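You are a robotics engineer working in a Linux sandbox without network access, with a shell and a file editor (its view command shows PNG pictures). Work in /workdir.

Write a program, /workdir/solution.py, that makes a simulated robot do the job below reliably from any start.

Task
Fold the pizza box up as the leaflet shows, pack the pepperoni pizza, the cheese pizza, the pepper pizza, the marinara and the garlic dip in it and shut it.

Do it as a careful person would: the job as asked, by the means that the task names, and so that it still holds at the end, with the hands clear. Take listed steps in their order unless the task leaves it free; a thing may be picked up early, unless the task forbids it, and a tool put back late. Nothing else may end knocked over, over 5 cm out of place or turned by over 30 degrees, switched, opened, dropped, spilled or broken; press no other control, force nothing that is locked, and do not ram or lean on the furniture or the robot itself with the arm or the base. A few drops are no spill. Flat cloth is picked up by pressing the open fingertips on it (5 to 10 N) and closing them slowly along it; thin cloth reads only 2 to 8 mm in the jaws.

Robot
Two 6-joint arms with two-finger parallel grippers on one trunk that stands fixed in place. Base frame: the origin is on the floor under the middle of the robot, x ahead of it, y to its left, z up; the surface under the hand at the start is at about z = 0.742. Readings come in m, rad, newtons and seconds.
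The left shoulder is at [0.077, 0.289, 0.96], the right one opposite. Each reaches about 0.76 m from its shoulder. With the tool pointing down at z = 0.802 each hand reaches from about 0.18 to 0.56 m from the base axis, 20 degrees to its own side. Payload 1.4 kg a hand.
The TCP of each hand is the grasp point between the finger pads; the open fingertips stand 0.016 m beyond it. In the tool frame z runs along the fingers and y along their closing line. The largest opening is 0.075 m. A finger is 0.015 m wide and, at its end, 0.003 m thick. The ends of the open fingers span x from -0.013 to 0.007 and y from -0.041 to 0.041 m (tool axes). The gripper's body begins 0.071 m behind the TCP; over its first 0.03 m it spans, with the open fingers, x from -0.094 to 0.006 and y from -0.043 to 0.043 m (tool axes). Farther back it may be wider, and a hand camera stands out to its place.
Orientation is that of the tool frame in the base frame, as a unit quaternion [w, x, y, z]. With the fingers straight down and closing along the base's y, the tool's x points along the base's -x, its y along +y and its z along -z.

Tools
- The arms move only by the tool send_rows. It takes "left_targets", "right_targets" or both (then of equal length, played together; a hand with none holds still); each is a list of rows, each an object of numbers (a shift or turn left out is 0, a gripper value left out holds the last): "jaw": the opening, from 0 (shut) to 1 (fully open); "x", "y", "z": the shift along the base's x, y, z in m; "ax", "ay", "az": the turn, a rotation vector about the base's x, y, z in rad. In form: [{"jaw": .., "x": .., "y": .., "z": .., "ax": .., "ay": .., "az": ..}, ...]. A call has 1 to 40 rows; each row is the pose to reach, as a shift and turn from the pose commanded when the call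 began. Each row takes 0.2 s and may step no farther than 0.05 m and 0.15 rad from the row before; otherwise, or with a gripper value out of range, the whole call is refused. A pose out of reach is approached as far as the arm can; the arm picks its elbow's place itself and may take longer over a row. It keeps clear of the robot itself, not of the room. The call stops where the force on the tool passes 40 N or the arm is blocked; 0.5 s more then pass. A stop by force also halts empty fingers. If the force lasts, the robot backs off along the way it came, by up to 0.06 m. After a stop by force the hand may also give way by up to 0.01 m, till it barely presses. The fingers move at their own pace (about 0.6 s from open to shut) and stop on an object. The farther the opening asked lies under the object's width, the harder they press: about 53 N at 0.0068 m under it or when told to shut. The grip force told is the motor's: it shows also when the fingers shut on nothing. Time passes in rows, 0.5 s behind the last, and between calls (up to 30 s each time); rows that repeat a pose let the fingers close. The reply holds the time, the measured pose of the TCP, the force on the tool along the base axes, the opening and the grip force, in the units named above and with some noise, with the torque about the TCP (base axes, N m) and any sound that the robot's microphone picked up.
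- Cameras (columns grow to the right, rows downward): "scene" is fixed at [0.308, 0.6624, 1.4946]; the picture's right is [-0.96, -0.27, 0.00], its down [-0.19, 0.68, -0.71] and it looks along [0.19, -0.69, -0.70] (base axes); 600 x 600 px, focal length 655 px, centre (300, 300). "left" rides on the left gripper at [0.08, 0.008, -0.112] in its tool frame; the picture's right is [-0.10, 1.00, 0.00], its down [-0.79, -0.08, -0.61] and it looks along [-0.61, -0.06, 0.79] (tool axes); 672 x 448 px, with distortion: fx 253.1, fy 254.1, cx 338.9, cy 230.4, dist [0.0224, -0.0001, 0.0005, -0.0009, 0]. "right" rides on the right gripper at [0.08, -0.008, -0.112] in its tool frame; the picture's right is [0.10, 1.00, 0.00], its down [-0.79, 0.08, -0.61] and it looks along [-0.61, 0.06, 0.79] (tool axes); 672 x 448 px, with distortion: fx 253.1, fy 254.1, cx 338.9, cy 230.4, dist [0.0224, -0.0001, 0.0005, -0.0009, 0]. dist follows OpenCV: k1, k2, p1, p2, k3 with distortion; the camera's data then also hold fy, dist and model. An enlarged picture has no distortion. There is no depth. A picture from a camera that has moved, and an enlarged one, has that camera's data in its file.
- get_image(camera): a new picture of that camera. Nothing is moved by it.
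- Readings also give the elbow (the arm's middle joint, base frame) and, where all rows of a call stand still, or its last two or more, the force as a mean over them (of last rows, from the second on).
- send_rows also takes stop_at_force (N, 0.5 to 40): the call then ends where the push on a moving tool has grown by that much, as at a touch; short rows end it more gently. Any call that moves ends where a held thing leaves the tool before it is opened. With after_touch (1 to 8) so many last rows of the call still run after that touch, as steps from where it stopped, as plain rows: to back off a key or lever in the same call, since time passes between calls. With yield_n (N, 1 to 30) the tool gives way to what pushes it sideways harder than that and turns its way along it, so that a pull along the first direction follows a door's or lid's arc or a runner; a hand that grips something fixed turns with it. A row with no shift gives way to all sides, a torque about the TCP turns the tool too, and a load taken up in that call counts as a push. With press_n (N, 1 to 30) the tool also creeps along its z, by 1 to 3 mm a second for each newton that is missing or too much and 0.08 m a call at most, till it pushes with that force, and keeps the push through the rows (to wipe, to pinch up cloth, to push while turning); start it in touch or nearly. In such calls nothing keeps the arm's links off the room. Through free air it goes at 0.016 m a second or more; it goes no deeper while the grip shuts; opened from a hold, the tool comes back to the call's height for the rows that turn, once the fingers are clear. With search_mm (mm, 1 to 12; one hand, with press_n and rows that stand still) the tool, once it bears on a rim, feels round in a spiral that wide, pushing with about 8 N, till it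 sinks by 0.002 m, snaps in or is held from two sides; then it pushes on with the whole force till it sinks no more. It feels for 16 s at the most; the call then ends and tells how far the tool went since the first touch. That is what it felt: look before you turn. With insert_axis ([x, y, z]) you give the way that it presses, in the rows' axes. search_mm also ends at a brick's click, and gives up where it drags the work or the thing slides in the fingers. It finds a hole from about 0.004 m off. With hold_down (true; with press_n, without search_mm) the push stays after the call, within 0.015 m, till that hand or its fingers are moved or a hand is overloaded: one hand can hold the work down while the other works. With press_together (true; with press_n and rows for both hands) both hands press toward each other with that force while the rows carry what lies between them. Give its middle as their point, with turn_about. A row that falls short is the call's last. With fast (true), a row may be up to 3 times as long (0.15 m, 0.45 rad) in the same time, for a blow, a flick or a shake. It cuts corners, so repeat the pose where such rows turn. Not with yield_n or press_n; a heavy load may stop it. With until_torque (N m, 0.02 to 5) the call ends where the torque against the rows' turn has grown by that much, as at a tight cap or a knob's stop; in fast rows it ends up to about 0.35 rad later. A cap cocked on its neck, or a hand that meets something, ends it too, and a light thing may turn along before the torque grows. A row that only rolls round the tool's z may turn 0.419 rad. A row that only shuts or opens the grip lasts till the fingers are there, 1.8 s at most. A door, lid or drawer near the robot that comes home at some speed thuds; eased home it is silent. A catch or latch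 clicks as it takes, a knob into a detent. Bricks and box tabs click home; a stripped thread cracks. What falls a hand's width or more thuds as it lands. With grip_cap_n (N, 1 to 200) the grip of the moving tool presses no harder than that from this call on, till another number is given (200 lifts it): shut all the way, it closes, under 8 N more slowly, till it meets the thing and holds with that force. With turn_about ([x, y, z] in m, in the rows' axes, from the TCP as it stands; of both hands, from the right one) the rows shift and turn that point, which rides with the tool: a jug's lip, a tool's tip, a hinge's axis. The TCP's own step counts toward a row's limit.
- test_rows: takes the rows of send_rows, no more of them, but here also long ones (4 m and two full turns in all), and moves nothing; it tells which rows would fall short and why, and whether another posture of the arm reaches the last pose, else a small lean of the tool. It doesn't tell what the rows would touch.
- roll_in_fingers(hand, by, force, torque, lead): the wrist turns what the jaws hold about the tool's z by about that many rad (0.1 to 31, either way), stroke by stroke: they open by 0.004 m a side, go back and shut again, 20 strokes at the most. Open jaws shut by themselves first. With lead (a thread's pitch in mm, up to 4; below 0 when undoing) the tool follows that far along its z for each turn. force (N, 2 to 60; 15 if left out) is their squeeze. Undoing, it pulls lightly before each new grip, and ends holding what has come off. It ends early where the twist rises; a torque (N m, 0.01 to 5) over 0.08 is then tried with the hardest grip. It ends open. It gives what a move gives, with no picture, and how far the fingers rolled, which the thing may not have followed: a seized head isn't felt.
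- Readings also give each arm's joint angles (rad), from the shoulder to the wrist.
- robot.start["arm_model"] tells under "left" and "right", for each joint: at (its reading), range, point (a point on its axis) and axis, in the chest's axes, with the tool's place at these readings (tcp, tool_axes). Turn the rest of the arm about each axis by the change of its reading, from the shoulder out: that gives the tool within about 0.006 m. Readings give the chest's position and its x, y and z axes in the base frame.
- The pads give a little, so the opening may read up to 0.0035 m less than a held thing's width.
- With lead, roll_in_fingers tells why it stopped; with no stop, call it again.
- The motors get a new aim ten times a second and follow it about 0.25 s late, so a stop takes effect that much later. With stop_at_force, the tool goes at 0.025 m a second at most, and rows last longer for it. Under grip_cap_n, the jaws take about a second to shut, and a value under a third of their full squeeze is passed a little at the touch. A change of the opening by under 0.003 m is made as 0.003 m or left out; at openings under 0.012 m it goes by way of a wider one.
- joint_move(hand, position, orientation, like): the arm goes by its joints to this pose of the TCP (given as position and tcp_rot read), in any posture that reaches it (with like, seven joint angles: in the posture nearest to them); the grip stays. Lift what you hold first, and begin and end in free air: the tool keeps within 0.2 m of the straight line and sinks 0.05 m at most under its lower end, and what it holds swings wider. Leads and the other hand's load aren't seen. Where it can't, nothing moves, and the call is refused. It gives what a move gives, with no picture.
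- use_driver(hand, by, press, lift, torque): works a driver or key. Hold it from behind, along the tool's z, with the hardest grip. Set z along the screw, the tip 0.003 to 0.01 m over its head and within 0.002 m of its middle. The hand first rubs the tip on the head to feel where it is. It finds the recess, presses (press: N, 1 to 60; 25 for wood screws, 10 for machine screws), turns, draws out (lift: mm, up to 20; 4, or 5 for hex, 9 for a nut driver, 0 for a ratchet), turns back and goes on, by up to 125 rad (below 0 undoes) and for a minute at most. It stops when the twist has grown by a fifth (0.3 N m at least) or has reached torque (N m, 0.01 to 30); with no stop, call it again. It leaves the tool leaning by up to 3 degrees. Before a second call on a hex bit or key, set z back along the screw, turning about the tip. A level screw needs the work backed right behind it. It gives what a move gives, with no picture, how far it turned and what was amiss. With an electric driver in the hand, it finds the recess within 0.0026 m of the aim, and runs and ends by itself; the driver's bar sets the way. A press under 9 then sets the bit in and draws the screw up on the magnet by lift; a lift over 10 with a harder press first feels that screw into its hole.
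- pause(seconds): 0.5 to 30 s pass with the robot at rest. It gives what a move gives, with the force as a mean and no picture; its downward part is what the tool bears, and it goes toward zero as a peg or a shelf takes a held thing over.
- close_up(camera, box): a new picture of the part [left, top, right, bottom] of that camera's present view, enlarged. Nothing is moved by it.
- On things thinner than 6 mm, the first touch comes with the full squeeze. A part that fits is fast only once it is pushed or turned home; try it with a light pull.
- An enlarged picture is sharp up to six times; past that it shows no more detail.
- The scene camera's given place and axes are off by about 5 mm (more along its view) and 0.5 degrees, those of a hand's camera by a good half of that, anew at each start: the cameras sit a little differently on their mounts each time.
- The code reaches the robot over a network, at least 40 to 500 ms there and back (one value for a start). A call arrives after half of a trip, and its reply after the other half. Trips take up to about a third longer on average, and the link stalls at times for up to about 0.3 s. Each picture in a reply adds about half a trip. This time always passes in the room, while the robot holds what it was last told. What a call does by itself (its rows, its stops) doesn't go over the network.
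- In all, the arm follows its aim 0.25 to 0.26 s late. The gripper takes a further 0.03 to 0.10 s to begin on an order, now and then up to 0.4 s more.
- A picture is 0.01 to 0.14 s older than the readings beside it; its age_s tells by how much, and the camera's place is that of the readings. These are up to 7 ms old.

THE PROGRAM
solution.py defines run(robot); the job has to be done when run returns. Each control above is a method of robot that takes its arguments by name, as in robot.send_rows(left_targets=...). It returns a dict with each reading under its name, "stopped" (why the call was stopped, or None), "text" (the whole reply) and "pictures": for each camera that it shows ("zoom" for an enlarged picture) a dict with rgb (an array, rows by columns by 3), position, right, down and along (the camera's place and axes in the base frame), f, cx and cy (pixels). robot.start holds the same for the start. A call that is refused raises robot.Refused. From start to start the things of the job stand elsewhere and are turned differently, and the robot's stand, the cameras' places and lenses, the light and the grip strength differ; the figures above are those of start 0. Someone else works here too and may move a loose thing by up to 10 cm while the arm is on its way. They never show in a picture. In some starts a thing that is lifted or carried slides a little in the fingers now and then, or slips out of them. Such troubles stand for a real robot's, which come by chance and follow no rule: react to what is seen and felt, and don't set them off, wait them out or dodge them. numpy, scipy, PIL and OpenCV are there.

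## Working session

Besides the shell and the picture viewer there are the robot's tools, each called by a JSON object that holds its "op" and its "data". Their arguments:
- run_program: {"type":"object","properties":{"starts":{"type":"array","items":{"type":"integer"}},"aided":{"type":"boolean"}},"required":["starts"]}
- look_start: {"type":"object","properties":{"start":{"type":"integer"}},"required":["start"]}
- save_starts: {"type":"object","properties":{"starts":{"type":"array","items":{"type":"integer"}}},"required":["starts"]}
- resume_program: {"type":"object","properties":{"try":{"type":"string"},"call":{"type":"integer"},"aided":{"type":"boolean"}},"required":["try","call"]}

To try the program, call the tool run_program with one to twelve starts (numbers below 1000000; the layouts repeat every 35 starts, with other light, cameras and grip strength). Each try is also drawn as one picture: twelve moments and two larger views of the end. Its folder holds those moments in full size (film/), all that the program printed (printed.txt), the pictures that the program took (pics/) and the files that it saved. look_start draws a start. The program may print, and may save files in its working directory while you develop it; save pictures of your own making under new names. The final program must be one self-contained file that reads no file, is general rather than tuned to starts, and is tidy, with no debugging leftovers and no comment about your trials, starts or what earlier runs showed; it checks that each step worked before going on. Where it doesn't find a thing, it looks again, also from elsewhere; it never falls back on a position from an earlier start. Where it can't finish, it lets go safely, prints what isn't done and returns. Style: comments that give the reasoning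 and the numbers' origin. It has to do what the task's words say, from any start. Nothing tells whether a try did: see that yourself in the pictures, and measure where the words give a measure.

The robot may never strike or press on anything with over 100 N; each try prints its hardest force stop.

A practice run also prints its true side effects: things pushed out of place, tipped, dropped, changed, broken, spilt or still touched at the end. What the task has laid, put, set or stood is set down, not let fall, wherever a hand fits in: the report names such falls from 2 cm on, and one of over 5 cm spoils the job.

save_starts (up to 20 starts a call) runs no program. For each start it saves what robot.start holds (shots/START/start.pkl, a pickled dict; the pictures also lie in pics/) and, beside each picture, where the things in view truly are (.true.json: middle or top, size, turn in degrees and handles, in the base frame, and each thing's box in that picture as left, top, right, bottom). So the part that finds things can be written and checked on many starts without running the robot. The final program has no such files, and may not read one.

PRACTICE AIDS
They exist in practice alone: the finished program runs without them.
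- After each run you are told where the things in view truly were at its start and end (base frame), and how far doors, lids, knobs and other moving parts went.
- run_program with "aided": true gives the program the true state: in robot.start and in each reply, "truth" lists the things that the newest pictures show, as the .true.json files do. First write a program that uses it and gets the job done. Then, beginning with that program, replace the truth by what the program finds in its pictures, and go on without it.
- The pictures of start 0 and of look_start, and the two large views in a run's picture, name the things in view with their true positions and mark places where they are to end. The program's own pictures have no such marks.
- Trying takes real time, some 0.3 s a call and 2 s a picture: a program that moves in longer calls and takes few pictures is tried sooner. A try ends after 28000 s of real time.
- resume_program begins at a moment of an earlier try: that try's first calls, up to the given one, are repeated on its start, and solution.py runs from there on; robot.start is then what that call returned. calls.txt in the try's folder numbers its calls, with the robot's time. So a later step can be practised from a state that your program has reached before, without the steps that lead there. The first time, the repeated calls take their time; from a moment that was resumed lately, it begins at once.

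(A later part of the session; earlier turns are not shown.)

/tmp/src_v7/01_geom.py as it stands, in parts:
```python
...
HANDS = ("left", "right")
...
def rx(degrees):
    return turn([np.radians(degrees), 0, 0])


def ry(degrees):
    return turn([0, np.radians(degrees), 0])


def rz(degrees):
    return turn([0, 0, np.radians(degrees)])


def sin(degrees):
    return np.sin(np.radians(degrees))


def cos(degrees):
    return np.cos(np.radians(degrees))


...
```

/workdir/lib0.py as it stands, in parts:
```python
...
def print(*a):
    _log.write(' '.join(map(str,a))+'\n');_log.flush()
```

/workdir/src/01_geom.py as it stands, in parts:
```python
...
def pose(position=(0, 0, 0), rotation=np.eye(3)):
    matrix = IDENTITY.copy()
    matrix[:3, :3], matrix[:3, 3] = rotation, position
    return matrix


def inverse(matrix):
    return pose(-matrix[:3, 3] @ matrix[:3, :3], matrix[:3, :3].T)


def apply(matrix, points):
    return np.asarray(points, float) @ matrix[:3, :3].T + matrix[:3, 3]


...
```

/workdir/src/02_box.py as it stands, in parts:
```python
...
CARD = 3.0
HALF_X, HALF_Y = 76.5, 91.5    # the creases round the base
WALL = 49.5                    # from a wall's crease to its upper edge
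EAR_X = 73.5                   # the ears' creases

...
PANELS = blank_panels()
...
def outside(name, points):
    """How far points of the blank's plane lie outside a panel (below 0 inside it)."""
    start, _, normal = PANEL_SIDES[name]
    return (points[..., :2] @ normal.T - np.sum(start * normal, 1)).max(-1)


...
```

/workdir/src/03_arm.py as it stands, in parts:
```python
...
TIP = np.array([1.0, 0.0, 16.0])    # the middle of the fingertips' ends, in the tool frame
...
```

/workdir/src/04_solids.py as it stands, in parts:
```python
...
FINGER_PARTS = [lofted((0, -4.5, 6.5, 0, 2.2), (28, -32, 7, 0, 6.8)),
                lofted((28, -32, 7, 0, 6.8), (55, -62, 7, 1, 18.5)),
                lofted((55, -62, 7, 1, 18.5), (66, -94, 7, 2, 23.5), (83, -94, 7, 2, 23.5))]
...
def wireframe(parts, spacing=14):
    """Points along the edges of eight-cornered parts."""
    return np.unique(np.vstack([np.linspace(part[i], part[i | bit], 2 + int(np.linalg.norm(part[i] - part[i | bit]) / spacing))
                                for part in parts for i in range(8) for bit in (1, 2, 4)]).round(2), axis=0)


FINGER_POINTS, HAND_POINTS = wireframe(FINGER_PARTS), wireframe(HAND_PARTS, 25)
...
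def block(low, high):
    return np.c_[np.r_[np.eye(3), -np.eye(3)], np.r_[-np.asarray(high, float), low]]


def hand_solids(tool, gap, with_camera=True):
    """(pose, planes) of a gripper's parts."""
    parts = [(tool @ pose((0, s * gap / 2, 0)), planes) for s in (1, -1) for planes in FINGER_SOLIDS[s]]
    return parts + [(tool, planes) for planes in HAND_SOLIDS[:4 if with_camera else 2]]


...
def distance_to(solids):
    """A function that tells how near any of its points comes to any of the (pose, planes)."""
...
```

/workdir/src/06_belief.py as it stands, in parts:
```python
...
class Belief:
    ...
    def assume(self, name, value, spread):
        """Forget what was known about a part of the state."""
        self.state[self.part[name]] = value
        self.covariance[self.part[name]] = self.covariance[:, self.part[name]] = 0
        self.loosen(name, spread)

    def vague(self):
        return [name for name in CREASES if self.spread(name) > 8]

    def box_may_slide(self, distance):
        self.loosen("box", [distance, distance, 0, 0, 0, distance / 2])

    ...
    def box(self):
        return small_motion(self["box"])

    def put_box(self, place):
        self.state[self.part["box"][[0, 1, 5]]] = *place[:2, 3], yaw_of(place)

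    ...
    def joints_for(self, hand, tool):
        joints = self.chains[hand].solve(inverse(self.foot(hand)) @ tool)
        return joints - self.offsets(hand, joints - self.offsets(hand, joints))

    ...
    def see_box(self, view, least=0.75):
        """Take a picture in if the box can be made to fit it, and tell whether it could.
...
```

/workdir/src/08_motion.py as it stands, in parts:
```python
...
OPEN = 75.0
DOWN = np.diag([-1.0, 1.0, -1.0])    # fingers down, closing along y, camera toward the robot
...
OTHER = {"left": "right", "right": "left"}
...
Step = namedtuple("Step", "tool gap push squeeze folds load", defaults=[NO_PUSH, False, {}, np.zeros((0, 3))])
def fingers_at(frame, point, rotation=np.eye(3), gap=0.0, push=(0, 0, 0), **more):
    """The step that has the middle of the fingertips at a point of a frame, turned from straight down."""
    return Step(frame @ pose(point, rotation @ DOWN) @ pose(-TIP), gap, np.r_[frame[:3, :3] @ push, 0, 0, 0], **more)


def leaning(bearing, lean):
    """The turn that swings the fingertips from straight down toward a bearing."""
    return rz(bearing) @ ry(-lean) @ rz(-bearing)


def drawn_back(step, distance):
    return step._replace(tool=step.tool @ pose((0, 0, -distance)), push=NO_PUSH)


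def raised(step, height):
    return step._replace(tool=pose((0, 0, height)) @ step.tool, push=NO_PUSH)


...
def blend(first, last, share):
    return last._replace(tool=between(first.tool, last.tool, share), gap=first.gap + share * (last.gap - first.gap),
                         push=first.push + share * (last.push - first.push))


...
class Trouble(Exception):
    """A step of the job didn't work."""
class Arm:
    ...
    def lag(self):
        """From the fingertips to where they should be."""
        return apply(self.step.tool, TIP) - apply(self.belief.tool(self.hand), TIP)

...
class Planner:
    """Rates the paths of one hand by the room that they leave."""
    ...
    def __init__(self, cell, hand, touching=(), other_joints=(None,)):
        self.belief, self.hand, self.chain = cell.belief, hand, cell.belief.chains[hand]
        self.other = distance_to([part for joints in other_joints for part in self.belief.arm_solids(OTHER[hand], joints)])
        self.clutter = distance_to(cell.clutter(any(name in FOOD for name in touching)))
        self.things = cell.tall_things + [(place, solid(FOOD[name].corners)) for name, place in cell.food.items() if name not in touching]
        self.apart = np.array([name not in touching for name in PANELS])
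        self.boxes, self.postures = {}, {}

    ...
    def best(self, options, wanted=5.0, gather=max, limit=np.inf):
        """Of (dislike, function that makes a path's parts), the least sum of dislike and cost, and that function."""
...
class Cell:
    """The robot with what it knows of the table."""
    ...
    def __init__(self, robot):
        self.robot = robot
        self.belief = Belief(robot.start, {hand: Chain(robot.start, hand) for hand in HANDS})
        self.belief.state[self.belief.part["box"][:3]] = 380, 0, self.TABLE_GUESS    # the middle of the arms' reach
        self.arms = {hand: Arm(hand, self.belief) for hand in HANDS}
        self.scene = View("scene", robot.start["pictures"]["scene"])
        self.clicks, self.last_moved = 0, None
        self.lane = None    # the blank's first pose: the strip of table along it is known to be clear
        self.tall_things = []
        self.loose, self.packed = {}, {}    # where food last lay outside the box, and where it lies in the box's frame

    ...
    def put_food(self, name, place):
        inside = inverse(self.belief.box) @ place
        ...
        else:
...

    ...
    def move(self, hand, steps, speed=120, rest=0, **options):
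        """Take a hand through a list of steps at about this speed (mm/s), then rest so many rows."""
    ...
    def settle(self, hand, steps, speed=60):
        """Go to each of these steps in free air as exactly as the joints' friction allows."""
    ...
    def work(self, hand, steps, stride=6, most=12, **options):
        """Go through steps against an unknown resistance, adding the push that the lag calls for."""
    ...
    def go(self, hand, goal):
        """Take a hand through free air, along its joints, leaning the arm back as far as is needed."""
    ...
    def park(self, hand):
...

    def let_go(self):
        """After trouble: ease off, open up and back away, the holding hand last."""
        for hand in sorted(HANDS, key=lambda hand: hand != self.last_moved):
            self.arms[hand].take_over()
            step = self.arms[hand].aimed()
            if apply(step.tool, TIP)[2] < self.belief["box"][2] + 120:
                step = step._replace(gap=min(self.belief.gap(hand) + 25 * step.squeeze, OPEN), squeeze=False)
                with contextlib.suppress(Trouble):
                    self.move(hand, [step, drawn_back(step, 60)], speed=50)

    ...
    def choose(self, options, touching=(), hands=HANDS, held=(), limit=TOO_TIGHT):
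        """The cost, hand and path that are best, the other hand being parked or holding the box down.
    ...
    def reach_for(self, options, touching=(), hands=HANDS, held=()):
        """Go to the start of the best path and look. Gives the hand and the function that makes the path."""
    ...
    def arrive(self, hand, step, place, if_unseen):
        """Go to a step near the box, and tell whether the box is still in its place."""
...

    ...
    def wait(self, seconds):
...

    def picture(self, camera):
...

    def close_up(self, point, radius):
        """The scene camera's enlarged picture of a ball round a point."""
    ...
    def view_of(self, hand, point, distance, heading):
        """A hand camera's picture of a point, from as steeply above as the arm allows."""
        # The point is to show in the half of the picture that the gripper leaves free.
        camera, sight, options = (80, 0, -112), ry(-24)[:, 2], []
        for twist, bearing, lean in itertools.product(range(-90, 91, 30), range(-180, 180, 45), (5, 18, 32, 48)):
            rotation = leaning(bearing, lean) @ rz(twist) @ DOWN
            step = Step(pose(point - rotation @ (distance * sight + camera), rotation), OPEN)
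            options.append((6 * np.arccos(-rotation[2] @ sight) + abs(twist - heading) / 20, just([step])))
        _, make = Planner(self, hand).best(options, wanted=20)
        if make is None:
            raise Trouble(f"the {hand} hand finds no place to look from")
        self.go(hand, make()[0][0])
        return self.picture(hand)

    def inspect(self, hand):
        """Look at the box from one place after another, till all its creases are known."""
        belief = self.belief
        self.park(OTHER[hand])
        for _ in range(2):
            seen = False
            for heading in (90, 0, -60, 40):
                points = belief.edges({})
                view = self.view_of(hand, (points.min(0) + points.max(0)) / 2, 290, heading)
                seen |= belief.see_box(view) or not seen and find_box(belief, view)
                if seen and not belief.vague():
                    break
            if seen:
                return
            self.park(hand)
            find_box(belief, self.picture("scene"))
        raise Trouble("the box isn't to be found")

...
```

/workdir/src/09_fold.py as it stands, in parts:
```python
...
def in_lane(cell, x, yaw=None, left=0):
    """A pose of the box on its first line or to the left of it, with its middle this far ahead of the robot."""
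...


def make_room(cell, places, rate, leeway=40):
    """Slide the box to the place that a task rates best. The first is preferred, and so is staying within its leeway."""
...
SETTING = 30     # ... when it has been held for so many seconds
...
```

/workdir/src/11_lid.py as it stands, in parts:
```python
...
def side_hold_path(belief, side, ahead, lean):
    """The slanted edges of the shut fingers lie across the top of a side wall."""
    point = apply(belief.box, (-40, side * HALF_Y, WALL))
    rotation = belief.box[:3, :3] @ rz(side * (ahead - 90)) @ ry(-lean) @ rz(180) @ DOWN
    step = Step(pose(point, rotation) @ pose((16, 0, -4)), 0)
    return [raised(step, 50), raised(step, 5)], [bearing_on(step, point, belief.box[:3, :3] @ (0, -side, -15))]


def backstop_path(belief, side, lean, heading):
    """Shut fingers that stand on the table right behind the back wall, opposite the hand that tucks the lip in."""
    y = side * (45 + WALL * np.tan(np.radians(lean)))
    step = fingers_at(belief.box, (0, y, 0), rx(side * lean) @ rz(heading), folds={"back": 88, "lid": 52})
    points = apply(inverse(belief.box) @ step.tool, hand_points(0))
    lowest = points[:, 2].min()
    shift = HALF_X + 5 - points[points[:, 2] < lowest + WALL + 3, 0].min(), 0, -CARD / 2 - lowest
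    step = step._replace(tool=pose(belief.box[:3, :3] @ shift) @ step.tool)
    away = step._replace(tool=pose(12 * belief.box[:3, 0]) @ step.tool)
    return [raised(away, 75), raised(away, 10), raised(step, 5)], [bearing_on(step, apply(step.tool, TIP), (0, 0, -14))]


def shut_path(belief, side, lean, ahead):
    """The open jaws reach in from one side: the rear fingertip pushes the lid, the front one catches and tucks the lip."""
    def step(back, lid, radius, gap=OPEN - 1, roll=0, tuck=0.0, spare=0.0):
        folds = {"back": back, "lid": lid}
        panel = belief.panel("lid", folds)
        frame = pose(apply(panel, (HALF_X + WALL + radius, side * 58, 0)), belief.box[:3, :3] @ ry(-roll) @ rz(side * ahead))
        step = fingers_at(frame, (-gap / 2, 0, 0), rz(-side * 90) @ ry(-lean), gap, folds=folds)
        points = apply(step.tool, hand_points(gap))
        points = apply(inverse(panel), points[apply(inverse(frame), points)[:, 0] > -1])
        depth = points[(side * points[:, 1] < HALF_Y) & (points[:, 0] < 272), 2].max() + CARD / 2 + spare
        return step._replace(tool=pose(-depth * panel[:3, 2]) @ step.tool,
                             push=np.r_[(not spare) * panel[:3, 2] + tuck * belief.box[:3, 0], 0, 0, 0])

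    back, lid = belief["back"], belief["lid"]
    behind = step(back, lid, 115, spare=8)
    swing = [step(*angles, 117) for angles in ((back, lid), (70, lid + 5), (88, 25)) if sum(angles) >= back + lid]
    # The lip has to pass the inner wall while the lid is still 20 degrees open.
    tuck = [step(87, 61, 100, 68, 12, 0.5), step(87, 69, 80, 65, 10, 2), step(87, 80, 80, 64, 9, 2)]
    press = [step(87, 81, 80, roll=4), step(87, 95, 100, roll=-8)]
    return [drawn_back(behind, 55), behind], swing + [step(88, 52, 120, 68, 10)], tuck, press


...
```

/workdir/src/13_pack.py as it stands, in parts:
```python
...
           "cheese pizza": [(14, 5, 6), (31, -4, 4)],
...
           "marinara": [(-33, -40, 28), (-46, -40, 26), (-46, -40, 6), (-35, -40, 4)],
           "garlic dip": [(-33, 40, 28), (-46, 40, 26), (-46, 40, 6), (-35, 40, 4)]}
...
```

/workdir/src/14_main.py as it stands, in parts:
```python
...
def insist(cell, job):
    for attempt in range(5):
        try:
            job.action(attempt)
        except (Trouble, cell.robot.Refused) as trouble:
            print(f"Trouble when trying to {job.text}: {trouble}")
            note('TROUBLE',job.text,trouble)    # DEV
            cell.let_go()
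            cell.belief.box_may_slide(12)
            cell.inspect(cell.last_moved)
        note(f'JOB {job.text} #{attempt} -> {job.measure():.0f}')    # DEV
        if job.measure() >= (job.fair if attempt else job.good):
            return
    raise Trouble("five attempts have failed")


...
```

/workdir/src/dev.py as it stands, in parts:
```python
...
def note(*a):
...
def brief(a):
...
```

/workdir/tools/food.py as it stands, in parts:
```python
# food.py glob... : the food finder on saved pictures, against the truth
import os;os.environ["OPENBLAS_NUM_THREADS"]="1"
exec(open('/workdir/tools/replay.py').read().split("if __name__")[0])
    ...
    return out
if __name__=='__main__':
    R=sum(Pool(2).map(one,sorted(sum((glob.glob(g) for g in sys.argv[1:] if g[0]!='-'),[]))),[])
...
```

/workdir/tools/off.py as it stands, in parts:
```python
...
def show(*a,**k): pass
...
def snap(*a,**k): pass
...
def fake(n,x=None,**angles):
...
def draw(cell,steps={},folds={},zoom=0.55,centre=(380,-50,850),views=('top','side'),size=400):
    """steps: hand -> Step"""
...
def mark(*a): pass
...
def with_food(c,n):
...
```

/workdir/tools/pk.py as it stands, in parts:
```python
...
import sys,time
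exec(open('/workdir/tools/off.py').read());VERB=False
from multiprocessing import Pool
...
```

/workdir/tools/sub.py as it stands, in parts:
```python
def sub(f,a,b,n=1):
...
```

```bash
cd /workdir && cat src/13_pack.py | grep -v '^$'; sed -n 1,60p src/12_food.py | grep -v '^$'; cat tools/sub.py
```

```text
# ---------------------------------------------------------------------------------------------
# Packing. The pizzas lie side by side against the back ears and the dips in front of them, which
# leaves a few millimetres along the walls for the lid's flaps.
# ---------------------------------------------------------------------------------------------
GENTLE = 4.0       # N of grip; soft food dents from 7 N on
CARRIED = 66.0     # the foot of a thing clears the walls at this height
# The way of each thing's foot into its place. It comes down where there is room and is then
# moved up to its neighbour, so that the arm's errors of 2 or 3 mm don't add up.
WAYS_IN = {"pepper pizza": [(14, -42, 6), (31, -52, 4)],
           "cheese pizza": [(14, 5, 6), (31, -4, 4)],
           "pepperoni pizza": [(14, 48, 6), (31, 48, 4)],
           "marinara": [(-33, -40, 28), (-46, -40, 26), (-46, -40, 6), (-35, -40, 4)],
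           "garlic dip": [(-33, 40, 28), (-46, 40, 26), (-46, 40, 6), (-35, 40, 4)]}
def food_hold(slant):
    """The tool's pose on a thing: the middle of the pads' lowest part over its middle, the tips 3 mm above its foot."""
    tool = pose((0, 0, 0), ry(-slant) @ DOWN) @ pose((4, 0, -6))
    return pose((0, 0, 3 - apply(tool, FINGER_POINTS)[:, 2].min())) @ tool
def breadth(name):
    return np.ptp(FOOD[name].corners[:, 1])
def put_path(belief, name, hold):
    """From over the box into a thing's place, and away."""
    way = WAYS_IN[name]
    steps = [Step(belief.box @ pose(point) @ hold, breadth(name), squeeze=True)
             for point in [(*way[0][:2], CARRIED), *way, (*way[-1][:2], -1)]]
    free = Step(steps[-1].tool, breadth(name) + 5)
    return steps[:1], steps[1:], [free, raised(free, CARRIED)]
def pack_path(cell, name, twist, slant, askew):
    """Take a thing into the box. Where the hand comes askew, the jaws turn it.
    In the last steps the fingers are meant to nudge the neighbours, so these are rated with narrower jaws.
    """
    hold = food_hold(slant)
    held = Step(cell.food[name] @ pose((0, 0, 0), rz(twist + askew)) @ hold, breadth(name), squeeze=True)
    around = Step(held.tool, breadth(name) + (8 if name in cell.packed else 20 + abs(askew) / 3))
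    over, down, leave = put_path(cell.belief, name, hold)
    lifted = raised(held, over[0].tool[2, 3] - held.tool[2, 3])
    carry = [blend(lifted, over[0], share)._replace(load=apply(inverse(hold), FOOD[name].corners)) for share in np.linspace(0, 1, 10)]
    return [raised(around, 60), raised(around, 26)], [around, held], carry, down[:-2] + [step._replace(gap=20) for step in down[-2:] + leave]
def pack_options(cell, name):
    turns = itertools.product((0, 180), (0, -12, 12)) if FOOD[name] is PIZZA else itertools.product(range(0, 360, 20), [0])
    return [(abs(askew) / 2 + abs(slant - 15) / 8, partial(pack_path, cell, name, twist, slant, askew))
            for (twist, askew), slant in itertools.product(turns, (-8, 0, 8, 15, 25, 35))]
def rake_path(cell, name, twist, lean, heading, distance):
    """The flat of the shut fingers comes down behind a thing and draws it along."""
    frame = cell.food[name] @ pose((0, 0, 0), rz(twist))
    behind, drawn = (fingers_at(frame, (breadth(name) / 2 + 16 - way, -3 * sin(heading), 6), ry(-lean) @ rz(heading))
                     for way in (0, distance))
    return [raised(behind, 60), raised(behind, 24)], [behind, drawn], [raised(blend(behind, drawn, 1 - 20 / distance), 8), raised(drawn, 60)]
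def reach_for_food(cell, name, options):
    """Go to just over a thing and look, till it is seen to lie where the hand went."""
    for _ in range(5):
        place = cell.food[name]
        cost, hand, make, _ = cell.choose(options, (name, "base"))
        if make is None:
            raise Trouble(f"no arm can get at the {name}")
        note('chose',hand,f'{cost:.1f}',make.func.__name__,brief(make.args[2:]),None)    # DEV
        cell.park(OTHER[hand])
        cell.go(hand, make()[0][0])
        cell.settle(hand, make()[0][1:])
        if name not in note_food(cell, cell.picture(hand), place[:3, 3]):
            cell.lift_off(hand)
            look_for(cell, name)
        elif np.abs(apply(cell.food[name], FOOD[name].corners) - apply(place, FOOD[name].corners)).max() < 10:
            return hand, make
        else:
            cell.lift_off(hand)
    raise Trouble(f"the {name} doesn't stay in its place")
def check_held(cell, hand, name):
    if not -9 < cell.belief.gap(hand) - breadth(name) < 5:
        raise Trouble(f"the {name} isn't in the {hand} hand")
def aim_at_box(cell, hand, name, twist, slant):
    """From over the box, see where it stands and how a thing sits in the jaws. Gives the tool's pose on that thing."""
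    belief, hold = cell.belief, food_hold(slant)
    for _ in range(4):
        check_held(cell, hand, name)
        view, before = cell.picture(hand), belief["box"][:2]
        belief.box_may_slide(3)
        seen = belief.see_box(view, 0.6) or find_box(belief, view) or find_box(belief, cell.picture("scene"))
        foot = belief.tool(hand) @ inverse(hold)
        score, place = fit_food(belief, view, name, foot @ pose((0, 0, 0), rz(-twist)))
        note('  in hand',f'{score:.2f}',(inverse(foot)@place)[:3,3],seen)    # DEV
        if score > WELL_SEEN:
            hold = pose(-(inverse(foot) @ place)[:3, 3] * (1, 0, 1)) @ hold
        if seen and np.linalg.norm(belief["box"][:2] - before) < 8:
            return hold
        cell.move(hand, [raised(put_path(belief, name, hold)[0][0], 0 if seen else 50)])
    raise Trouble("the box isn't to be found")
def draw_nearer(cell, name, farthest):
    """Bring a thing within this distance of an arm's foot. A leaning finger reaches 120 mm farther than the jaws."""
    distance = min(np.linalg.norm((cell.food[name][:3, 3] - arm.chain.points[0])[:2]) for arm in cell.arms.values())
    if distance > farthest:
        twists = (90, -90) if FOOD[name] is PIZZA else range(0, 360, 30)
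        options = [(lean / 8, partial(rake_path, cell, name, twist, lean, heading, distance - farthest + 50))
                   for twist, lean, heading in itertools.product(twists, (22, 30, 38, 45), (90, -90))]
        hand, make = reach_for_food(cell, name, options)
        near, draw, leave = make()
        cell.settle(hand, near[1:])
        cell.move(hand, draw + leave, speed=40)
        cell.put_food(name, pose(draw[1].tool[:3, 3] - draw[0].tool[:3, 3]) @ cell.food[name])
        look_for(cell, name)
def pack(cell, name, attempt):
    belief, options = cell.belief, pack_options(cell, name)
    look_for(cell, name)
    draw_nearer(cell, name, 550 if attempt < 2 else 510)
    places = [in_lane(cell, x, yaw, left) for x in (370, 330, 410) for yaw, left in ((-20, 15), (0, 0), (-35, 25))]
    make_room(cell, places, partial(cell.choose, options, (name, "base")), 200)
    hand, make = reach_for_food(cell, name, options)
    (near, (around, held), carry, _), (twist, slant) = make(), make.args[2:4]
    cell.settle(hand, near[1:])
    cell.move(hand, [around], speed=50, rest=1)
    show(cell,hand,'around')    # DEV
    cell.move(hand, [held], rest=8, grip_cap_n=GENTLE)
    show(cell,hand,'held');snap(cell,cam=hand)    # DEV
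    check_held(cell, hand, name)
    cell.move(hand, carry, speed=80, rest=1)
    try:
        hold = aim_at_box(cell, hand, name, twist, slant)
    except Trouble:
        if belief.gap(hand) > 20:    # still held: take it back
            cell.move(hand, carry[::-1] + [held], speed=80)
        raise
    over, down, leave = put_path(belief, name, hold)
    cell.settle(hand, over)
    check_held(cell, hand, name)
    cell.move(hand, down, speed=40, rest=2)
    show(cell,hand,'down')    # DEV
    cell.move(hand, leave[:1], rest=4)
    cell.move(hand, leave[1:], speed=50)
    cell.put_food(name, down[-1].tool @ inverse(hold) @ pose((0, 0, 0), rz(-twist)))
    belief.box_may_slide(4)
    look_for(cell, name)
def room_round(cell, name):
    """The least room between a thing and the walls, less what the lid's flaps take."""
    if name not in cell.packed:
        return -np.inf
    x, y, z = apply(cell.packed[name], FOOD[name].corners).T
    return min(x.min() + 64, HALF_X + 2 - x.max(), 83 - np.abs(y).max(), 32 - z.max())
# ---------------------------------------------------------------------------------------------
# Finding the food by the outline of its top: a pizza's cheese, which is ringed with sauce, and
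# a dip's lid. A thing's frame lies in the middle of its foot, with x away from a pizza's crust.
# ---------------------------------------------------------------------------------------------
def ring(radius):
    """Points round a circle, and their outward normals."""
    normals = np.array([(cos(angle), sin(angle)) for angle in range(0, 360, 6)])
    return radius * normals, normals
def oblong(first, last, half):
    start, end, normals = sides_of([(first, -half), (last, -half), (last, half), (first, half)])
    return np.linspace(start, end, 17, axis=1)[:, 1:-1].reshape(-1, 2), np.repeat(normals, 15, 0)
def prism(points, height):
    return np.array([(x, y, z) for x, y in points for z in (0, height)])
# As measured in pictures: the whole thing's corners, the height of the outline, its points and their normals.
Shape = namedtuple("Shape", "corners level points normals")
PIZZA = Shape(prism(mirrored([(-43, 21), (43, 21)]), 19), 16.0, *oblong(-33, 41, 19))
DIP = Shape(prism(ring(22.5)[0][::5], 21), 21.0, *ring(22.2))
FOOD = {"pepper pizza": PIZZA, "cheese pizza": PIZZA, "pepperoni pizza": PIZZA, "garlic dip": DIP, "marinara": DIP}
CHANGES = np.array(list(itertools.product(range(-3, 4), repeat=4)))    # steps in x, y, z and yaw
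WELL_SEEN = 0.86    # true outlines mostly score over 0.9, chance ones under 0.75
def tint(name, colours):
    """How red or yellow colours are, as this thing's top is."""
    if name == "marinara":
        return (colours[..., 0] - colours[..., 1]) / 200
    red, green, blue = np.moveaxis(np.log(colours + 40), -1, 0)
    return np.minimum(red, green) - 0.4 * blue
def named(shape, colours, border):
    """Which of the things of this shape, if any, has these colours along a line over its top, and this one at its border."""
    red, green, blue = border
    hue = 60 * (green - blue) / max(red - min(green, blue), 1)
    if blue > 0.85 * red:
        return None
    if shape is DIP:
        # Both lids bear print, which other round things don't.
        rough = np.abs(np.diff(colours[:, 1], 2)).mean() / red
        return "marinara" if -20 < hue < 15 and rough > 0.026 else "garlic dip" if 35 < hue < 70 and rough > 0.013 else None
    greener = np.log((colours[:, 1] + 10) / (colours[:, 0] + 10) * (red + 10) / (green + 10))
    return 25 < hue < 70 and ("pepperoni pizza" if np.mean(greener < -0.1) > 0.3
                              else "pepper pizza" if np.mean(greener > 0.1) > 0.05 else "cheese pizza")
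def likely_places(name, way, colours, seen, step):
    """(row, column, yaw) where the edges in a picture from above best follow a thing's outline."""
    shape, image = FOOD[name], cv2.GaussianBlur(tint(name, colours), (0, 0), 0.8)
    slopes = np.dstack([cv2.Sobel(image, -1, 0, 1), cv2.Sobel(image, -1, 1, 0)]) / 8
    slopes *= cv2.erode(np.float32(seen), np.ones((5, 5)))[..., None] / (np.linalg.norm(slopes, axis=2, keepdims=True) + 0.02)
    half, yaws, scores = int(50 / step), way + np.arange(-90, 90, 5) if shape is PIZZA else [way], []
def sub(f,a,b,n=1):
    import glob
    f=glob.glob(f'/workdir/src/{f}*')[0];s=open(f).read();assert a in s,(f,a);open(f,'w').write(s.replace(a,b,n))
```

```bash
cd /workdir && cp -r src old/src_v12a && python3 - <<'E'
exec(open('tools/sub.py').read())
s=open('src/11_lid.py').read()
i=s.index('def shut_path')
s=s[:i]+'''def astride_step(belief, side, lean, back, lid, radius, gap=OPEN - 1, roll=0.0, spare=0.0, force=0.0, tuck=0.0):
    """Open jaws that reach in from one side, with the rear finger on the lid's outer face so far from its crease.

    While the lid leans back, the hand is twisted along with it. A roll lowers the front finger.
    """
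    folds = {"back": back, "lid": lid}
    panel = belief.panel("lid", folds)
    rotation = belief.box[:3, :3] @ ry(-roll) @ rz(-side * 90) @ ry(-lean) @ rz(side * max(90 - back - lid, 0)) @ DOWN
    tool = pose(apply(panel, (HALF_X + WALL + radius, side * 58, 0)), rotation) @ pose(-TIP - (0, side * gap / 2, 0))
    x, y, z = apply(inverse(panel) @ tool, (FINGER_POINTS + (0, gap / 2, 0)) * (1, side, 1)).T
    depth = z[(side * y < HALF_Y) & (x < HALF_X + WALL + LID + 2)].max() + CARD / 2 + spare
    return Step(pose(-depth * panel[:3, 2]) @ tool, gap, np.r_[force * panel[:3, 2] + tuck * belief.box[:3, 0], 0, 0, 0], folds=folds)


def shut_path(belief, side, lean):
    """The rear fingertip swings the lid over. The front one passes round the lip's edge, and then tucks the lip in."""
    step, back, lid = partial(astride_step, belief, side, lean), belief["back"], belief["lid"]

    def on_lip(lid, lip, slack=0.0, **more):
        """The fingertips, 60 mm apart, close a triangle with the lid and 24 mm of the lip."""
        drop = math.degrees(math.asin(24 * sin(lip) / 60))
        return step(87, lid, LID + 24 * cos(lip) - 60 * cos(drop), 60 + slack, lid - 93 + drop, **more)

    behind = step(back, lid, 100, spare=10)
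    swing = [step(*angles, radius, force=1) for *angles, radius in ((back, lid, 100), (70, lid + 5, 112), (88, 25, 118), (88, 50, 118))
             if sum(angles) >= back + lid]
    # The lip has to pass the inner wall while the lid is still 20 degrees open. It is let go
    # before the hand rolls back, or it would cling to the pad and lift the lid again.
    tuck = [on_lip(66, belief["lip"], force=1), on_lip(68, 108, spare=2, force=1, tuck=3), on_lip(81, 108, spare=2, force=1, tuck=3)]
    press = [on_lip(81, 108, 9, force=1.5), step(87, 84, 82, roll=-2, force=2), step(87, 95, 90, roll=-9, force=2.5)]
    return [drawn_back(behind, 65), behind], swing, [step(87, 66, 118, roll=-5, force=1)], tuck, press


def plan_shutting(cell, limit=Cell.TOO_TIGHT):
    """The cost, the hand that pushes, and what makes its path and the other hand's two."""
    belief, plans = cell.belief, [(np.inf, None, None, None, None)]
    for hand, side in zip(HANDS, (1, -1)):
        def beside(steps, touching, options):
            planner = Planner(cell, OTHER[hand], touching, [belief.joints_for(hand, step.tool) for step in steps])
            return planner.best(options, limit=limit)

        cost, _, push, _ = cell.choose([(abs(lean - 46) / 5, partial(shut_path, belief, side, lean)) for lean in (36, 41, 46, 51)],
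                                       ("lid", "lip", hand + " flap"), [hand], limit=limit)
        if push:
            _, swing, lower, tuck, press = push()
            more, hold = beside(swing, [OTHER[hand]], [(ahead / 15 + (40 - lean) / 4, partial(side_hold_path, belief, -side, ahead, lean))
                                                       for ahead, lean in itertools.product((0, 15, 30), (33, 40))])
            most, stop = beside(lower + tuck + press, ("back", "lid", "left back ear", "right back ear", "base"),
                                [(lean / 15 + abs(abs(heading) - 90) / 10, partial(backstop_path, belief, side, lean, heading))
                                 for lean, heading in itertools.product((10, 20, 30, 38), (90, -90, 70, -70, 110, -110))])
            plans.append((cost + more + most, hand, push, hold, stop))
    return min(plans, key=lambda plan: plan[0])


def push_lid(cell, hand, steps, stride):
    """Too gently to dent food that a flap might come down on."""
    cell.work(hand, steps, stride, most=3, grip_cap_n=20)
    snap(cell,cam=hand)    # DEV
    if np.linalg.norm(cell.arms[hand].lag()) > 12:
        raise Trouble("the lid is stuck")


def swing_and_tuck(cell, hand, push, hold, stop):
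    belief, other, place = cell.belief, OTHER[hand], cell.belief["box"][:2]
    (over, on), (near, swing, lower, _, _) = hold(), push()
    cell.move(other, over + on, speed=50, rest=2)
    cell.go(hand, near[0])
    cell.settle(hand, near[:1])
    cell.move(hand, near, speed=60)
    push_lid(cell, hand, swing, 30)
    cell.move(other, [over[1], drawn_back(over[1], 80)], speed=50)
    push_lid(cell, hand, lower, 15)
    for name, angle in lower[-1].folds.items():
        belief.assume(name, angle, 2)
    belief.box_may_slide(4)
    belief.see_box(cell.picture(hand), 0.6)
    if not cell.arrive(other, stop()[0][0], belief["box"][:2], True) or np.linalg.norm(belief["box"][:2] - place) > 15:
        raise Trouble("the box has slid away")
    mark(cell,'swung')    # DEV
    (behind, down), (_, _, _, tuck, press) = stop(), push()
    cell.settle(other, behind[:1])
    cell.move(other, behind + down, speed=50, rest=2)
    show(cell,other,'stop')    # DEV
    push_lid(cell, hand, tuck, 10)
    push_lid(cell, hand, press, 10)
    cell.wait(2 * SETTING)
    cell.move(other, behind[::-1], speed=50)
    cell.move(hand, [raised(press[-1], 12)], speed=10)
    snap(cell,cam=hand)    # DEV
    cell.move(hand, [drawn_back(raised(press[-1], 12), 90)], speed=60)


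def press_path(belief, rotation):
    step = fingers_at(belief.box, (-40, 0, WALL), rotation, push=(0, 0, -4))
    return [raised(step, 110), raised(step, 55)], [raised(step, 0), step]


def press_lid(cell):
    """For a lid that has its flaps in but stands ajar."""
    options = [(abs(lean) / 10, partial(press_path, cell.belief, ry(-lean))) for lean in (0, -10, 15, 30)]
    hand, make = cell.reach_for(options, ("lid", "lip"))
    near, down = make()
    cell.move(hand, near + down, speed=30)
    cell.wait(2 * SETTING)
    cell.move(hand, (near + down)[::-1], speed=15)
    return hand


def shut_lid(cell, attempt):
    belief = cell.belief
    if belief["back"] + belief["lid"] > 163 and belief["lip"] > 78:
        hand = press_lid(cell)
    else:
        places = [in_lane(cell, x, yaw) for x in (360, 330, 390) for yaw in (0, 20, -20)]
        make_room(cell, places, partial(plan_shutting, cell), 60)
        cost, hand, push, hold, stop = plan_shutting(cell)
        note('shut',cost,hand,[brief(m.args[1:]) for m in (push,hold,stop) if m])    # DEV
        if cost > cell.TOO_TIGHT:
            raise Trouble("the arms have no room to shut the lid")
        cell.park(hand)
        if not cell.arrive(OTHER[hand], hold()[0][0], belief["box"][:2], True):
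            raise Trouble("the box has moved")
        try:
            swing_and_tuck(cell, hand, push, hold, stop)
        except Trouble:
            cell.let_go()
            belief.assume("back", 50, 12)
            belief.assume("lid", 40, 20)
            belief.see_box(cell.close_up(apply(belief.box, (40, 0, 80)), 250), 0.6)
            raise
    belief.box_may_slide(6)
    for name, angle in (("back", 86), ("lid", 93), ("lip", 86)):
        belief.assume(name, angle, 3)
    belief.see_box(cell.close_up(apply(belief.box, (40, 0, 80)), 250), 0.6)    # before a hand passes over it
    cell.inspect(hand)
'''
s=s.replace("point = apply(belief.box, (-40, side * HALF_Y, WALL))","point = apply(belief.box, (-46, side * HALF_Y, WALL))").replace("(0, 0, -14))]","(0, 0, -20))]")
open('src/11_lid.py','w').write(s)
sub('02',"EAR_X = 73.5 ","LID = 144.0                    # from the lid's crease to that of its front flap, the lip\nEAR_X = 73.5 ")
sub('08','self.belief["box"][2] + 120:','self.belief["box"][2] + height:')
sub('08','def let_go(self):\n        """After trouble: ease off, open up and back away, the holding hand last."""','def let_go(self, height=120):\n        """After trouble, hands below this height ease off, open up and back away, the holding one last."""')
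sub('11','            cell.let_go()\n','            cell.let_go(200)\n')
sub('08','''        self.apart = np.array''','''        self.things += [(self.belief.box, block((-200, -200, 0), (300, 200, 215)))] * cell.lost    # its lid may stand anywhere
        self.apart = np.array''')
sub('08','self.clicks, self.last_moved = 0, None','self.clicks, self.last_moved, self.lost = 0, None, False')
sub('08','''        for twist, bearing, lean in itertools.product(range(-90, 91, 30), range(-180, 180, 45), (5, 18, 32, 48)):
            rotation = leaning(bearing, lean) @ rz(twist) @ DOWN
            step = Step(pose(point - rotation @ (distance * sight + camera), rotation), OPEN)
''','''        distances = (distance, distance + 50, distance + 100) if self.lost else (distance,)
        for twist, bearing, lean, distance in itertools.product(range(-90, 91, 30), range(-180, 180, 45), (5, 18, 32, 48), distances):
            rotation = leaning(bearing, lean) @ rz(twist) @ DOWN
            step = Step(pose(point - rotation @ (distance * sight + camera), rotation), OPEN)
''')
sub('08','''                if seen and not belief.vague():
                    break
''','''                self.lost = not seen
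                if seen and not belief.vague():
                    break
''')
E
cat > tools/sh.py <<'E'
import os;os.environ['OPENBLAS_NUM_THREADS']='1'
import sys,time
exec(open('/workdir/tools/off.py').read());VERB=False
A=dict(left=90,right=90,left_front_ear=88,right_front_ear=88,left_back_ear=89,right_back_ear=89,front=88,top=86,inner=96,left_flap=91,right_flap=91,lip=67,back=42,lid=0)
def shutcell(n,x=360,yaw=0,left=0,**k):
    c=fake(n,**{**A,**k});c.belief.covariance*=.01;with_food(c,n);c.belief.put_box(in_lane(c,x,yaw,left))
    for k,w in WAYS_IN.items(): c.put_food(k,c.belief.box@pose((*w[-1][:2],1.5)))
    return c
if __name__=='__main__':
  for n in map(int,sys.argv[1:]):
    out=[]
    for x in (330,360,390):
        for yaw in(-35,-20,0,20):
            c=shutcell(n,x,yaw);r=plan_shutting(c);out.append(f'{r[0]:.0f}{(r[1] or " ")[0]}')
        out.append('|')
    print(n,c.lane[:2,3].round(),*out,flush=True)
E
time python3 tools/sh.py 0 2 5 10 12 18 19; grep -n "SETTING =" src/*.py
```

```text
0 [ 313. -191.] inf  inf  inf  6l | inf  inf  inf  7l | inf  inf  inf  12l |
2 [ 453. -175.] inf  inf  inf  6l | inf  inf  inf  7l | inf  inf  inf  87l |
5 [ 381. -106.] inf  inf  6l 6l | inf  inf  inf  6l | inf  inf  inf  6l |
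10 [ 381. -158.] inf  inf  14l 6l | inf  inf  inf  6l | inf  inf  inf  79l |
12 [350. -38.] inf  14r 19l 6l | inf  inf  11l 6l | inf  inf  inf  inf  |
18 [ 407. -207.] inf  inf  inf  6l | inf  inf  inf  8l | inf  inf  inf  13l |
19 [456. -32.] inf  19r 20l 6l | inf  inf  12l 6l | inf  inf  inf  inf  |
src/09_fold.py:103:SETTING = 30     # ... when it has been held for so many seconds
real	0m5.887s
user	0m5.799s
sys	0m0.128s
```

```bash
cd /workdir && cat > /tmp/a.py <<'E'
__name__='x'
exec(open('/workdir/tools/sh.py').read())
c=shutcell(10,345,20,back=int(sys.argv[1]));b=c.belief
cost,hand,push,hold,stop=plan_shutting(c);print(cost,hand,[brief(m.args[1:]) for m in (push,hold,stop)])
P=push();S=sum(P,[])
def dense(name):
    o=np.array(PANELS[name][3]);g=np.array([(x,y) for x in np.arange(o[:,0].min(),o[:,0].max()+.1,2) for y in np.arange(o[:,1].min(),o[:,1].max()+.1,2)]);g=g[outside(name,g)<=.01];return np.c_[g,np.zeros(len(g))]
N=['lid','lip','left flap','right flap','left','right','top','back'];D={n:dense(n) for n in N}
def clear(s,folds):
    H=hand_solids(s.tool,s.gap);o=[]
    for nm,parts in(('R',H[:3]),('F',H[3:6]),('B',H[6:])):
        f=distance_to(parts);o+=[f'{nm}:{n}={d:.0f}' for n in N if (d:=f(apply(b.panel(n,folds),D[n]))-1.5)<12]
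    return ' '.join(o)
lips=[67]*(len(S)-5)+[108,108,95,92,86]
for i,(a,z) in enumerate(zip(S,S[1:])):
    for t in(.5,1):
        s=blend(a,z,t);f={k:a.folds[k]+t*(z.folds[k]-a.folds[k]) for k in z.folds};f['lip']=lips[i]+t*(lips[i+1]-lips[i])
        tips=apply(inverse(b.box)@s.tool,[TIP+(6,s.gap/2,0),TIP+(6,-s.gap/2,0)])
        print(i+t,brief(f),brief([list(x) for x in tips]),clear(s,f))
for lid in(40,45,50,55): print('hold',lid,clear(hold()[1][0],{'back':88,'lid':lid}))
print('stop',clear(stop()[1][0],{'back':87,'lid':66}),'|',clear(stop()[0][1],{'back':87,'lid':66}))
kw=dict(zoom=.9,centre=apply(b.box,(30,0,120)),views=('side','front'))
cv2.imwrite('v/m.png',np.hstack([draw(c,{hand:s,OTHER[hand]:o},{'lip':l},**kw) for s,o,l in((P[1][0],hold()[1][0],67),(P[1][-1],hold()[1][0],67),(P[3][-1],stop()[1][0],108))]))
E
python3 /tmp/a.py 42
```

```text
5.663766433096801 left ['(1 46)', '(-1 0 33)', '(1 20 -90)']
0.5 {back:42 lid:0 lip:67} ((207 84 93) (158 46 133)) R:lid=7 R:lip=10 R:left flap=10 F:lip=11
1 {back:42 lid:0 lip:67} ((207 61 70) (158 23 110)) R:lid=9 R:lip=11 R:left flap=11 F:lip=3 B:lip=-0 B:left flap=5
1.5 {back:42 lid:0 lip:67} ((204 61 74) (154 23 114)) R:lid=4 R:lip=7 R:left flap=7 F:lip=6 B:lip=2 B:left flap=8
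2 {back:42 lid:0 lip:67} ((201 61 78) (151 23 117)) R:lid=-0 R:lip=2 R:left flap=2 F:lip=9 B:lip=5 B:left flap=10
2.5 {back:56 lid:2 lip:67} ((165 62 113) (102 35 140)) R:lid=-3 R:lip=-1 R:left flap=-0 B:lip=10
3 {back:70 lid:5 lip:67} ((128 62 149) (56 49 163)) R:lid=-2 R:lip=-1 R:left flap=0
3.5 {back:79 lid:15 lip:67} ((82 62 152) (8 55 159)) R:lid=1 R:lip=7 R:left flap=3
4 {back:88 lid:25 lip:67} ((35 62 155) (-39 62 155)) R:lid=-0 R:lip=11 R:left flap=7
4.5 {back:88 lid:38 lip:67} ((14 62 141) (-60 62 141)) R:lid=-0 R:left flap=9 F:lip=11
5 {back:88 lid:50 lip:67} ((-6 62 127) (-80 62 127)) R:lid=-0 R:left flap=11
5.5 {back:88 lid:58 lip:67} ((-15 62 115) (-89 62 119)) R:lid=-0 R:left flap=12
6 {back:87 lid:66 lip:67} ((-24 62 103) (-98 62 110)) R:lid=-0
6.5 {back:87 lid:66 lip:67} ((-15 62 99) (-82 62 105)) R:lid=-0 F:lip=7
7 {back:87 lid:66 lip:67} ((-6 62 94) (-66 62 100)) R:lid=-0 F:lip=-1
7.5 {back:87 lid:67 lip:88} ((1 62 90) (-59 62 94)) R:lid=0 F:lid=5 F:lip=-2 F:left flap=10
8 {back:87 lid:68 lip:108} ((8 62 86) (-52 62 89)) R:lid=1 F:lid=-2 F:lip=-3 F:left flap=3
8.5 {back:87 lid:74 lip:108} ((5 62 77) (-54 62 73)) R:lid=1 F:lid=-3 F:lip=-4 F:left flap=2
9 {back:87 lid:81 lip:108} ((2 62 69) (-57 62 58)) R:lid=1 F:lid=-2 F:lip=-3 F:left flap=3 F:top=11
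9.5 {back:87 lid:81 lip:102} ((2 62 68) (-62 62 56)) R:lid=0 F:lid=2 F:lip=-1 F:left flap=7 F:top=7
10 {back:87 lid:81 lip:95} ((2 62 67) (-66 62 55)) R:lid=-0 F:lid=7 F:lip=0 F:left flap=11 F:top=3
10.5 {back:87 lid:82 lip:94} ((0 62 65) (-71 62 60)) R:lid=-0 F:lid=8 F:lip=4 F:top=6
11 {back:87 lid:84 lip:92} ((-1 62 63) (-75 62 66)) R:lid=-0 F:lid=10 F:lip=9 F:top=10
11.5 {back:87 lid:90 lip:89} ((-6 62 56) (-80 62 63)) R:lid=-1 F:top=8
12 {back:87 lid:95 lip:86} ((-12 62 48) (-85 62 59)) R:lid=-0 F:top=7
hold 40 R:right flap=9 R:right=-2 F:right=-2
hold 45 R:right flap=6 R:right=-2 F:right=-2
hold 50 R:right flap=2 R:right=-2 F:right flap=7 F:right=-2
hold 55 R:right flap=-1 R:right=-2 F:right flap=2 F:right=-2
stop B:lid=1 B:back=1 | 
```

View /workdir/v/m.png

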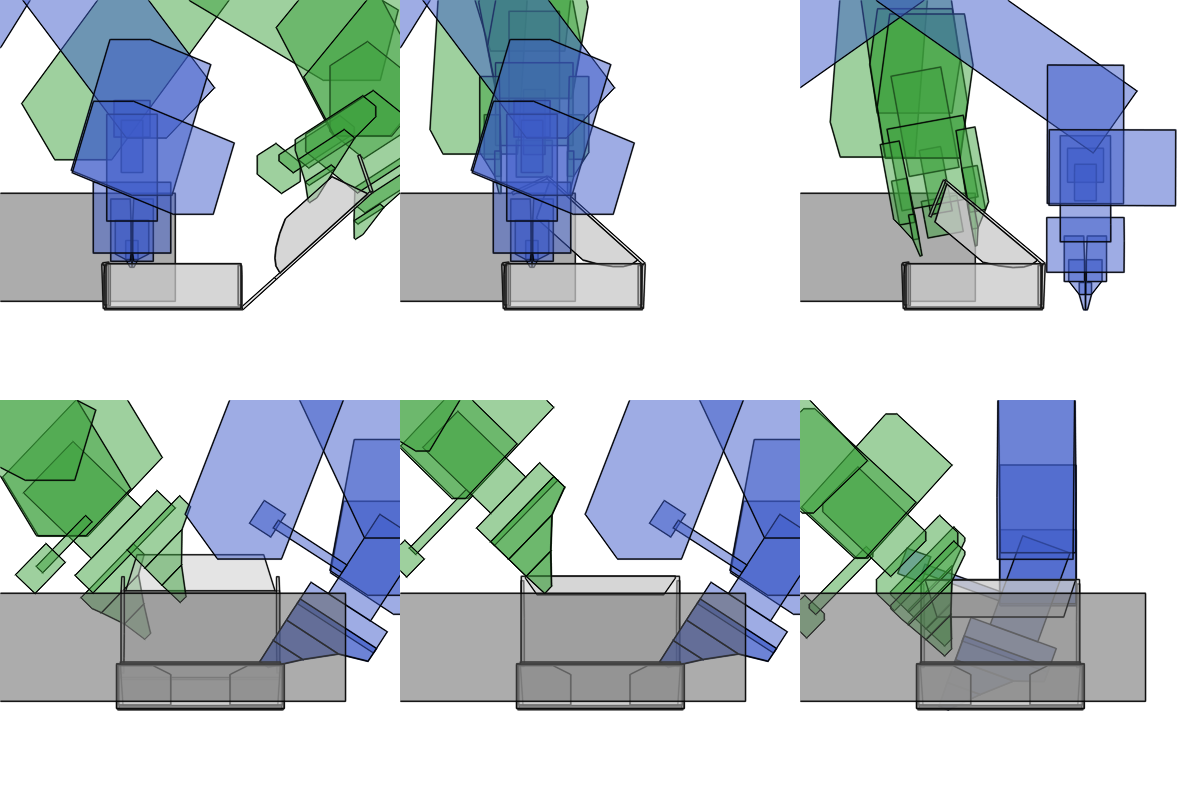

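```bash
cd /workdir && python3 - <<'E'
exec(open('tools/sub.py').read())
s=open('src/11_lid.py').read()
i,j=s.index('def backstop_path'),s.index('    away = step._replace(tool=pose(12')
s=s[:i]+'''def backstop_path(belief, side, lean, heading):
    """Shut fingers stand on the table and back the lid's crease, in line with the finger that tucks the lip in."""
    rotation = rx(side * lean) @ rz(side * heading)
    finger = wireframe(FINGER_PARTS, 3) - TIP
    points = np.r_[finger, finger * (1, -1, 1)] @ (rotation @ DOWN).T
    lowest = points[:, 2].min()
    x, y, _ = min(points[points[:, 2] < lowest + WALL + CARD], key=lambda point: point[0] - point[2] / 20)
    step = fingers_at(belief.box, (HALF_X + 5 - x, side * 55 - y, -CARD / 2 - lowest), rotation, folds={"back": 87, "lid": 66})
'''+s[j:]
s=s.replace("lean / 15 + abs(abs(heading) - 90) / 10","lean / 15 + abs(heading - 70) / 20").replace("(10, 20, 30, 38), (90, -90, 70, -70, 110, -110)","(10, 20, 30, 40), range(-80, 91, 10)")
s=s.replace("(-46, side * HALF_Y","(-51, side * HALF_Y").replace("and 24 mm of","and 22 mm of").replace("24 * sin(lip)","22 * sin(lip)").replace("24 * cos(lip)","22 * cos(lip)")
open('src/11_lid.py','w').write(s)
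E
cat > /tmp/b.py <<'E'
import sys;sys.argv=['',42]
src=open('/tmp/a.py').read();exec(src[:src.index('lips=')])
def mn(s,f):
    H=hand_solids(s.tool,s.gap);g=distance_to(H[3:]);return min(g(apply(b.panel(n,f),D[n]))-1.5 for n in N)
for back in(34,42,55):
  for lean in(41,46,51):
    print(back,lean,[f"{r}:{mn(astride_step(b,1,lean,back,0,r,spare=10),dict(back=back,lid=0)):.0f}" for r in(50,60,70,80,90,100,120)])
print('stop',clear(stop()[1][0],{'back':87,'lid':66}),'|',clear(stop()[0][1],{'back':87,'lid':66}))
for lid in(45,50,55): print('hold',lid,clear(hold()[1][0],{'back':88,'lid':lid}))
E
python3 /tmp/b.py;  python3 tools/sh.py 0 2 5 10 12 18 19
```

```text
9.61621882166403 left ['(1 46)', '(-1 0 33)', '(1 40 10)']
34 41 ['50:-15', '60:-15', '70:-15', '80:-15', '90:-14', '100:-10', '120:-4']
34 46 ['50:-15', '60:-15', '70:-15', '80:-10', '90:-6', '100:-2', '120:-1']
34 51 ['50:-13', '60:-10', '70:-5', '80:-1', '90:2', '100:10', '120:6']
42 41 ['50:-15', '60:-15', '70:-15', '80:-15', '90:-13', '100:-8', '120:-2']
42 46 ['50:-15', '60:-15', '70:-15', '80:-10', '90:-5', '100:-0', '120:1']
42 51 ['50:-13', '60:-11', '70:-7', '80:-1', '90:3', '100:10', '120:7']
55 41 ['50:-15', '60:-15', '70:-15', '80:-15', '90:-8', '100:-1', '120:3']
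55 46 ['50:-15', '60:-15', '70:-13', '80:-7', '90:-1', '100:5', '120:5']
55 51 ['50:-15', '60:-10', '70:-5', '80:0', '90:5', '100:13', '120:10']
stop R:lid=1 R:left=12 R:back=1 F:lid=4 F:back=4 B:lid=-12 B:back=6 | R:lid=12 B:lid=-3
hold 45 R:right flap=8 R:right=-2 F:right=-2
hold 50 R:right flap=3 R:right=-2 F:right flap=10 F:right=-2
hold 55 R:right flap=-0 R:right=-2 F:right flap=6 F:right=-2
0 [ 313. -191.] inf  inf  inf  13l | inf  inf  inf  30l | inf  inf  inf  inf  |
2 [ 453. -175.] inf  inf  inf  11l | inf  inf  inf  22l | inf  inf  inf  inf  |
5 [ 381. -106.] inf  inf  8l 8l | inf  inf  inf  11l | inf  inf  inf  13l |
10 [ 381. -158.] inf  inf  15l 9l | inf  inf  inf  13l | inf  inf  inf  inf  |
12 [350. -38.] inf  inf  7l 11l | inf  inf  9l 8l | inf  inf  inf  inf  |
18 [ 407. -207.] inf  inf  inf  12l | inf  inf  inf  30l | inf  inf  inf  75l |
19 [456. -32.] inf  inf  7l 8l | inf  inf  10l 8l | inf  inf  inf  inf  |
```

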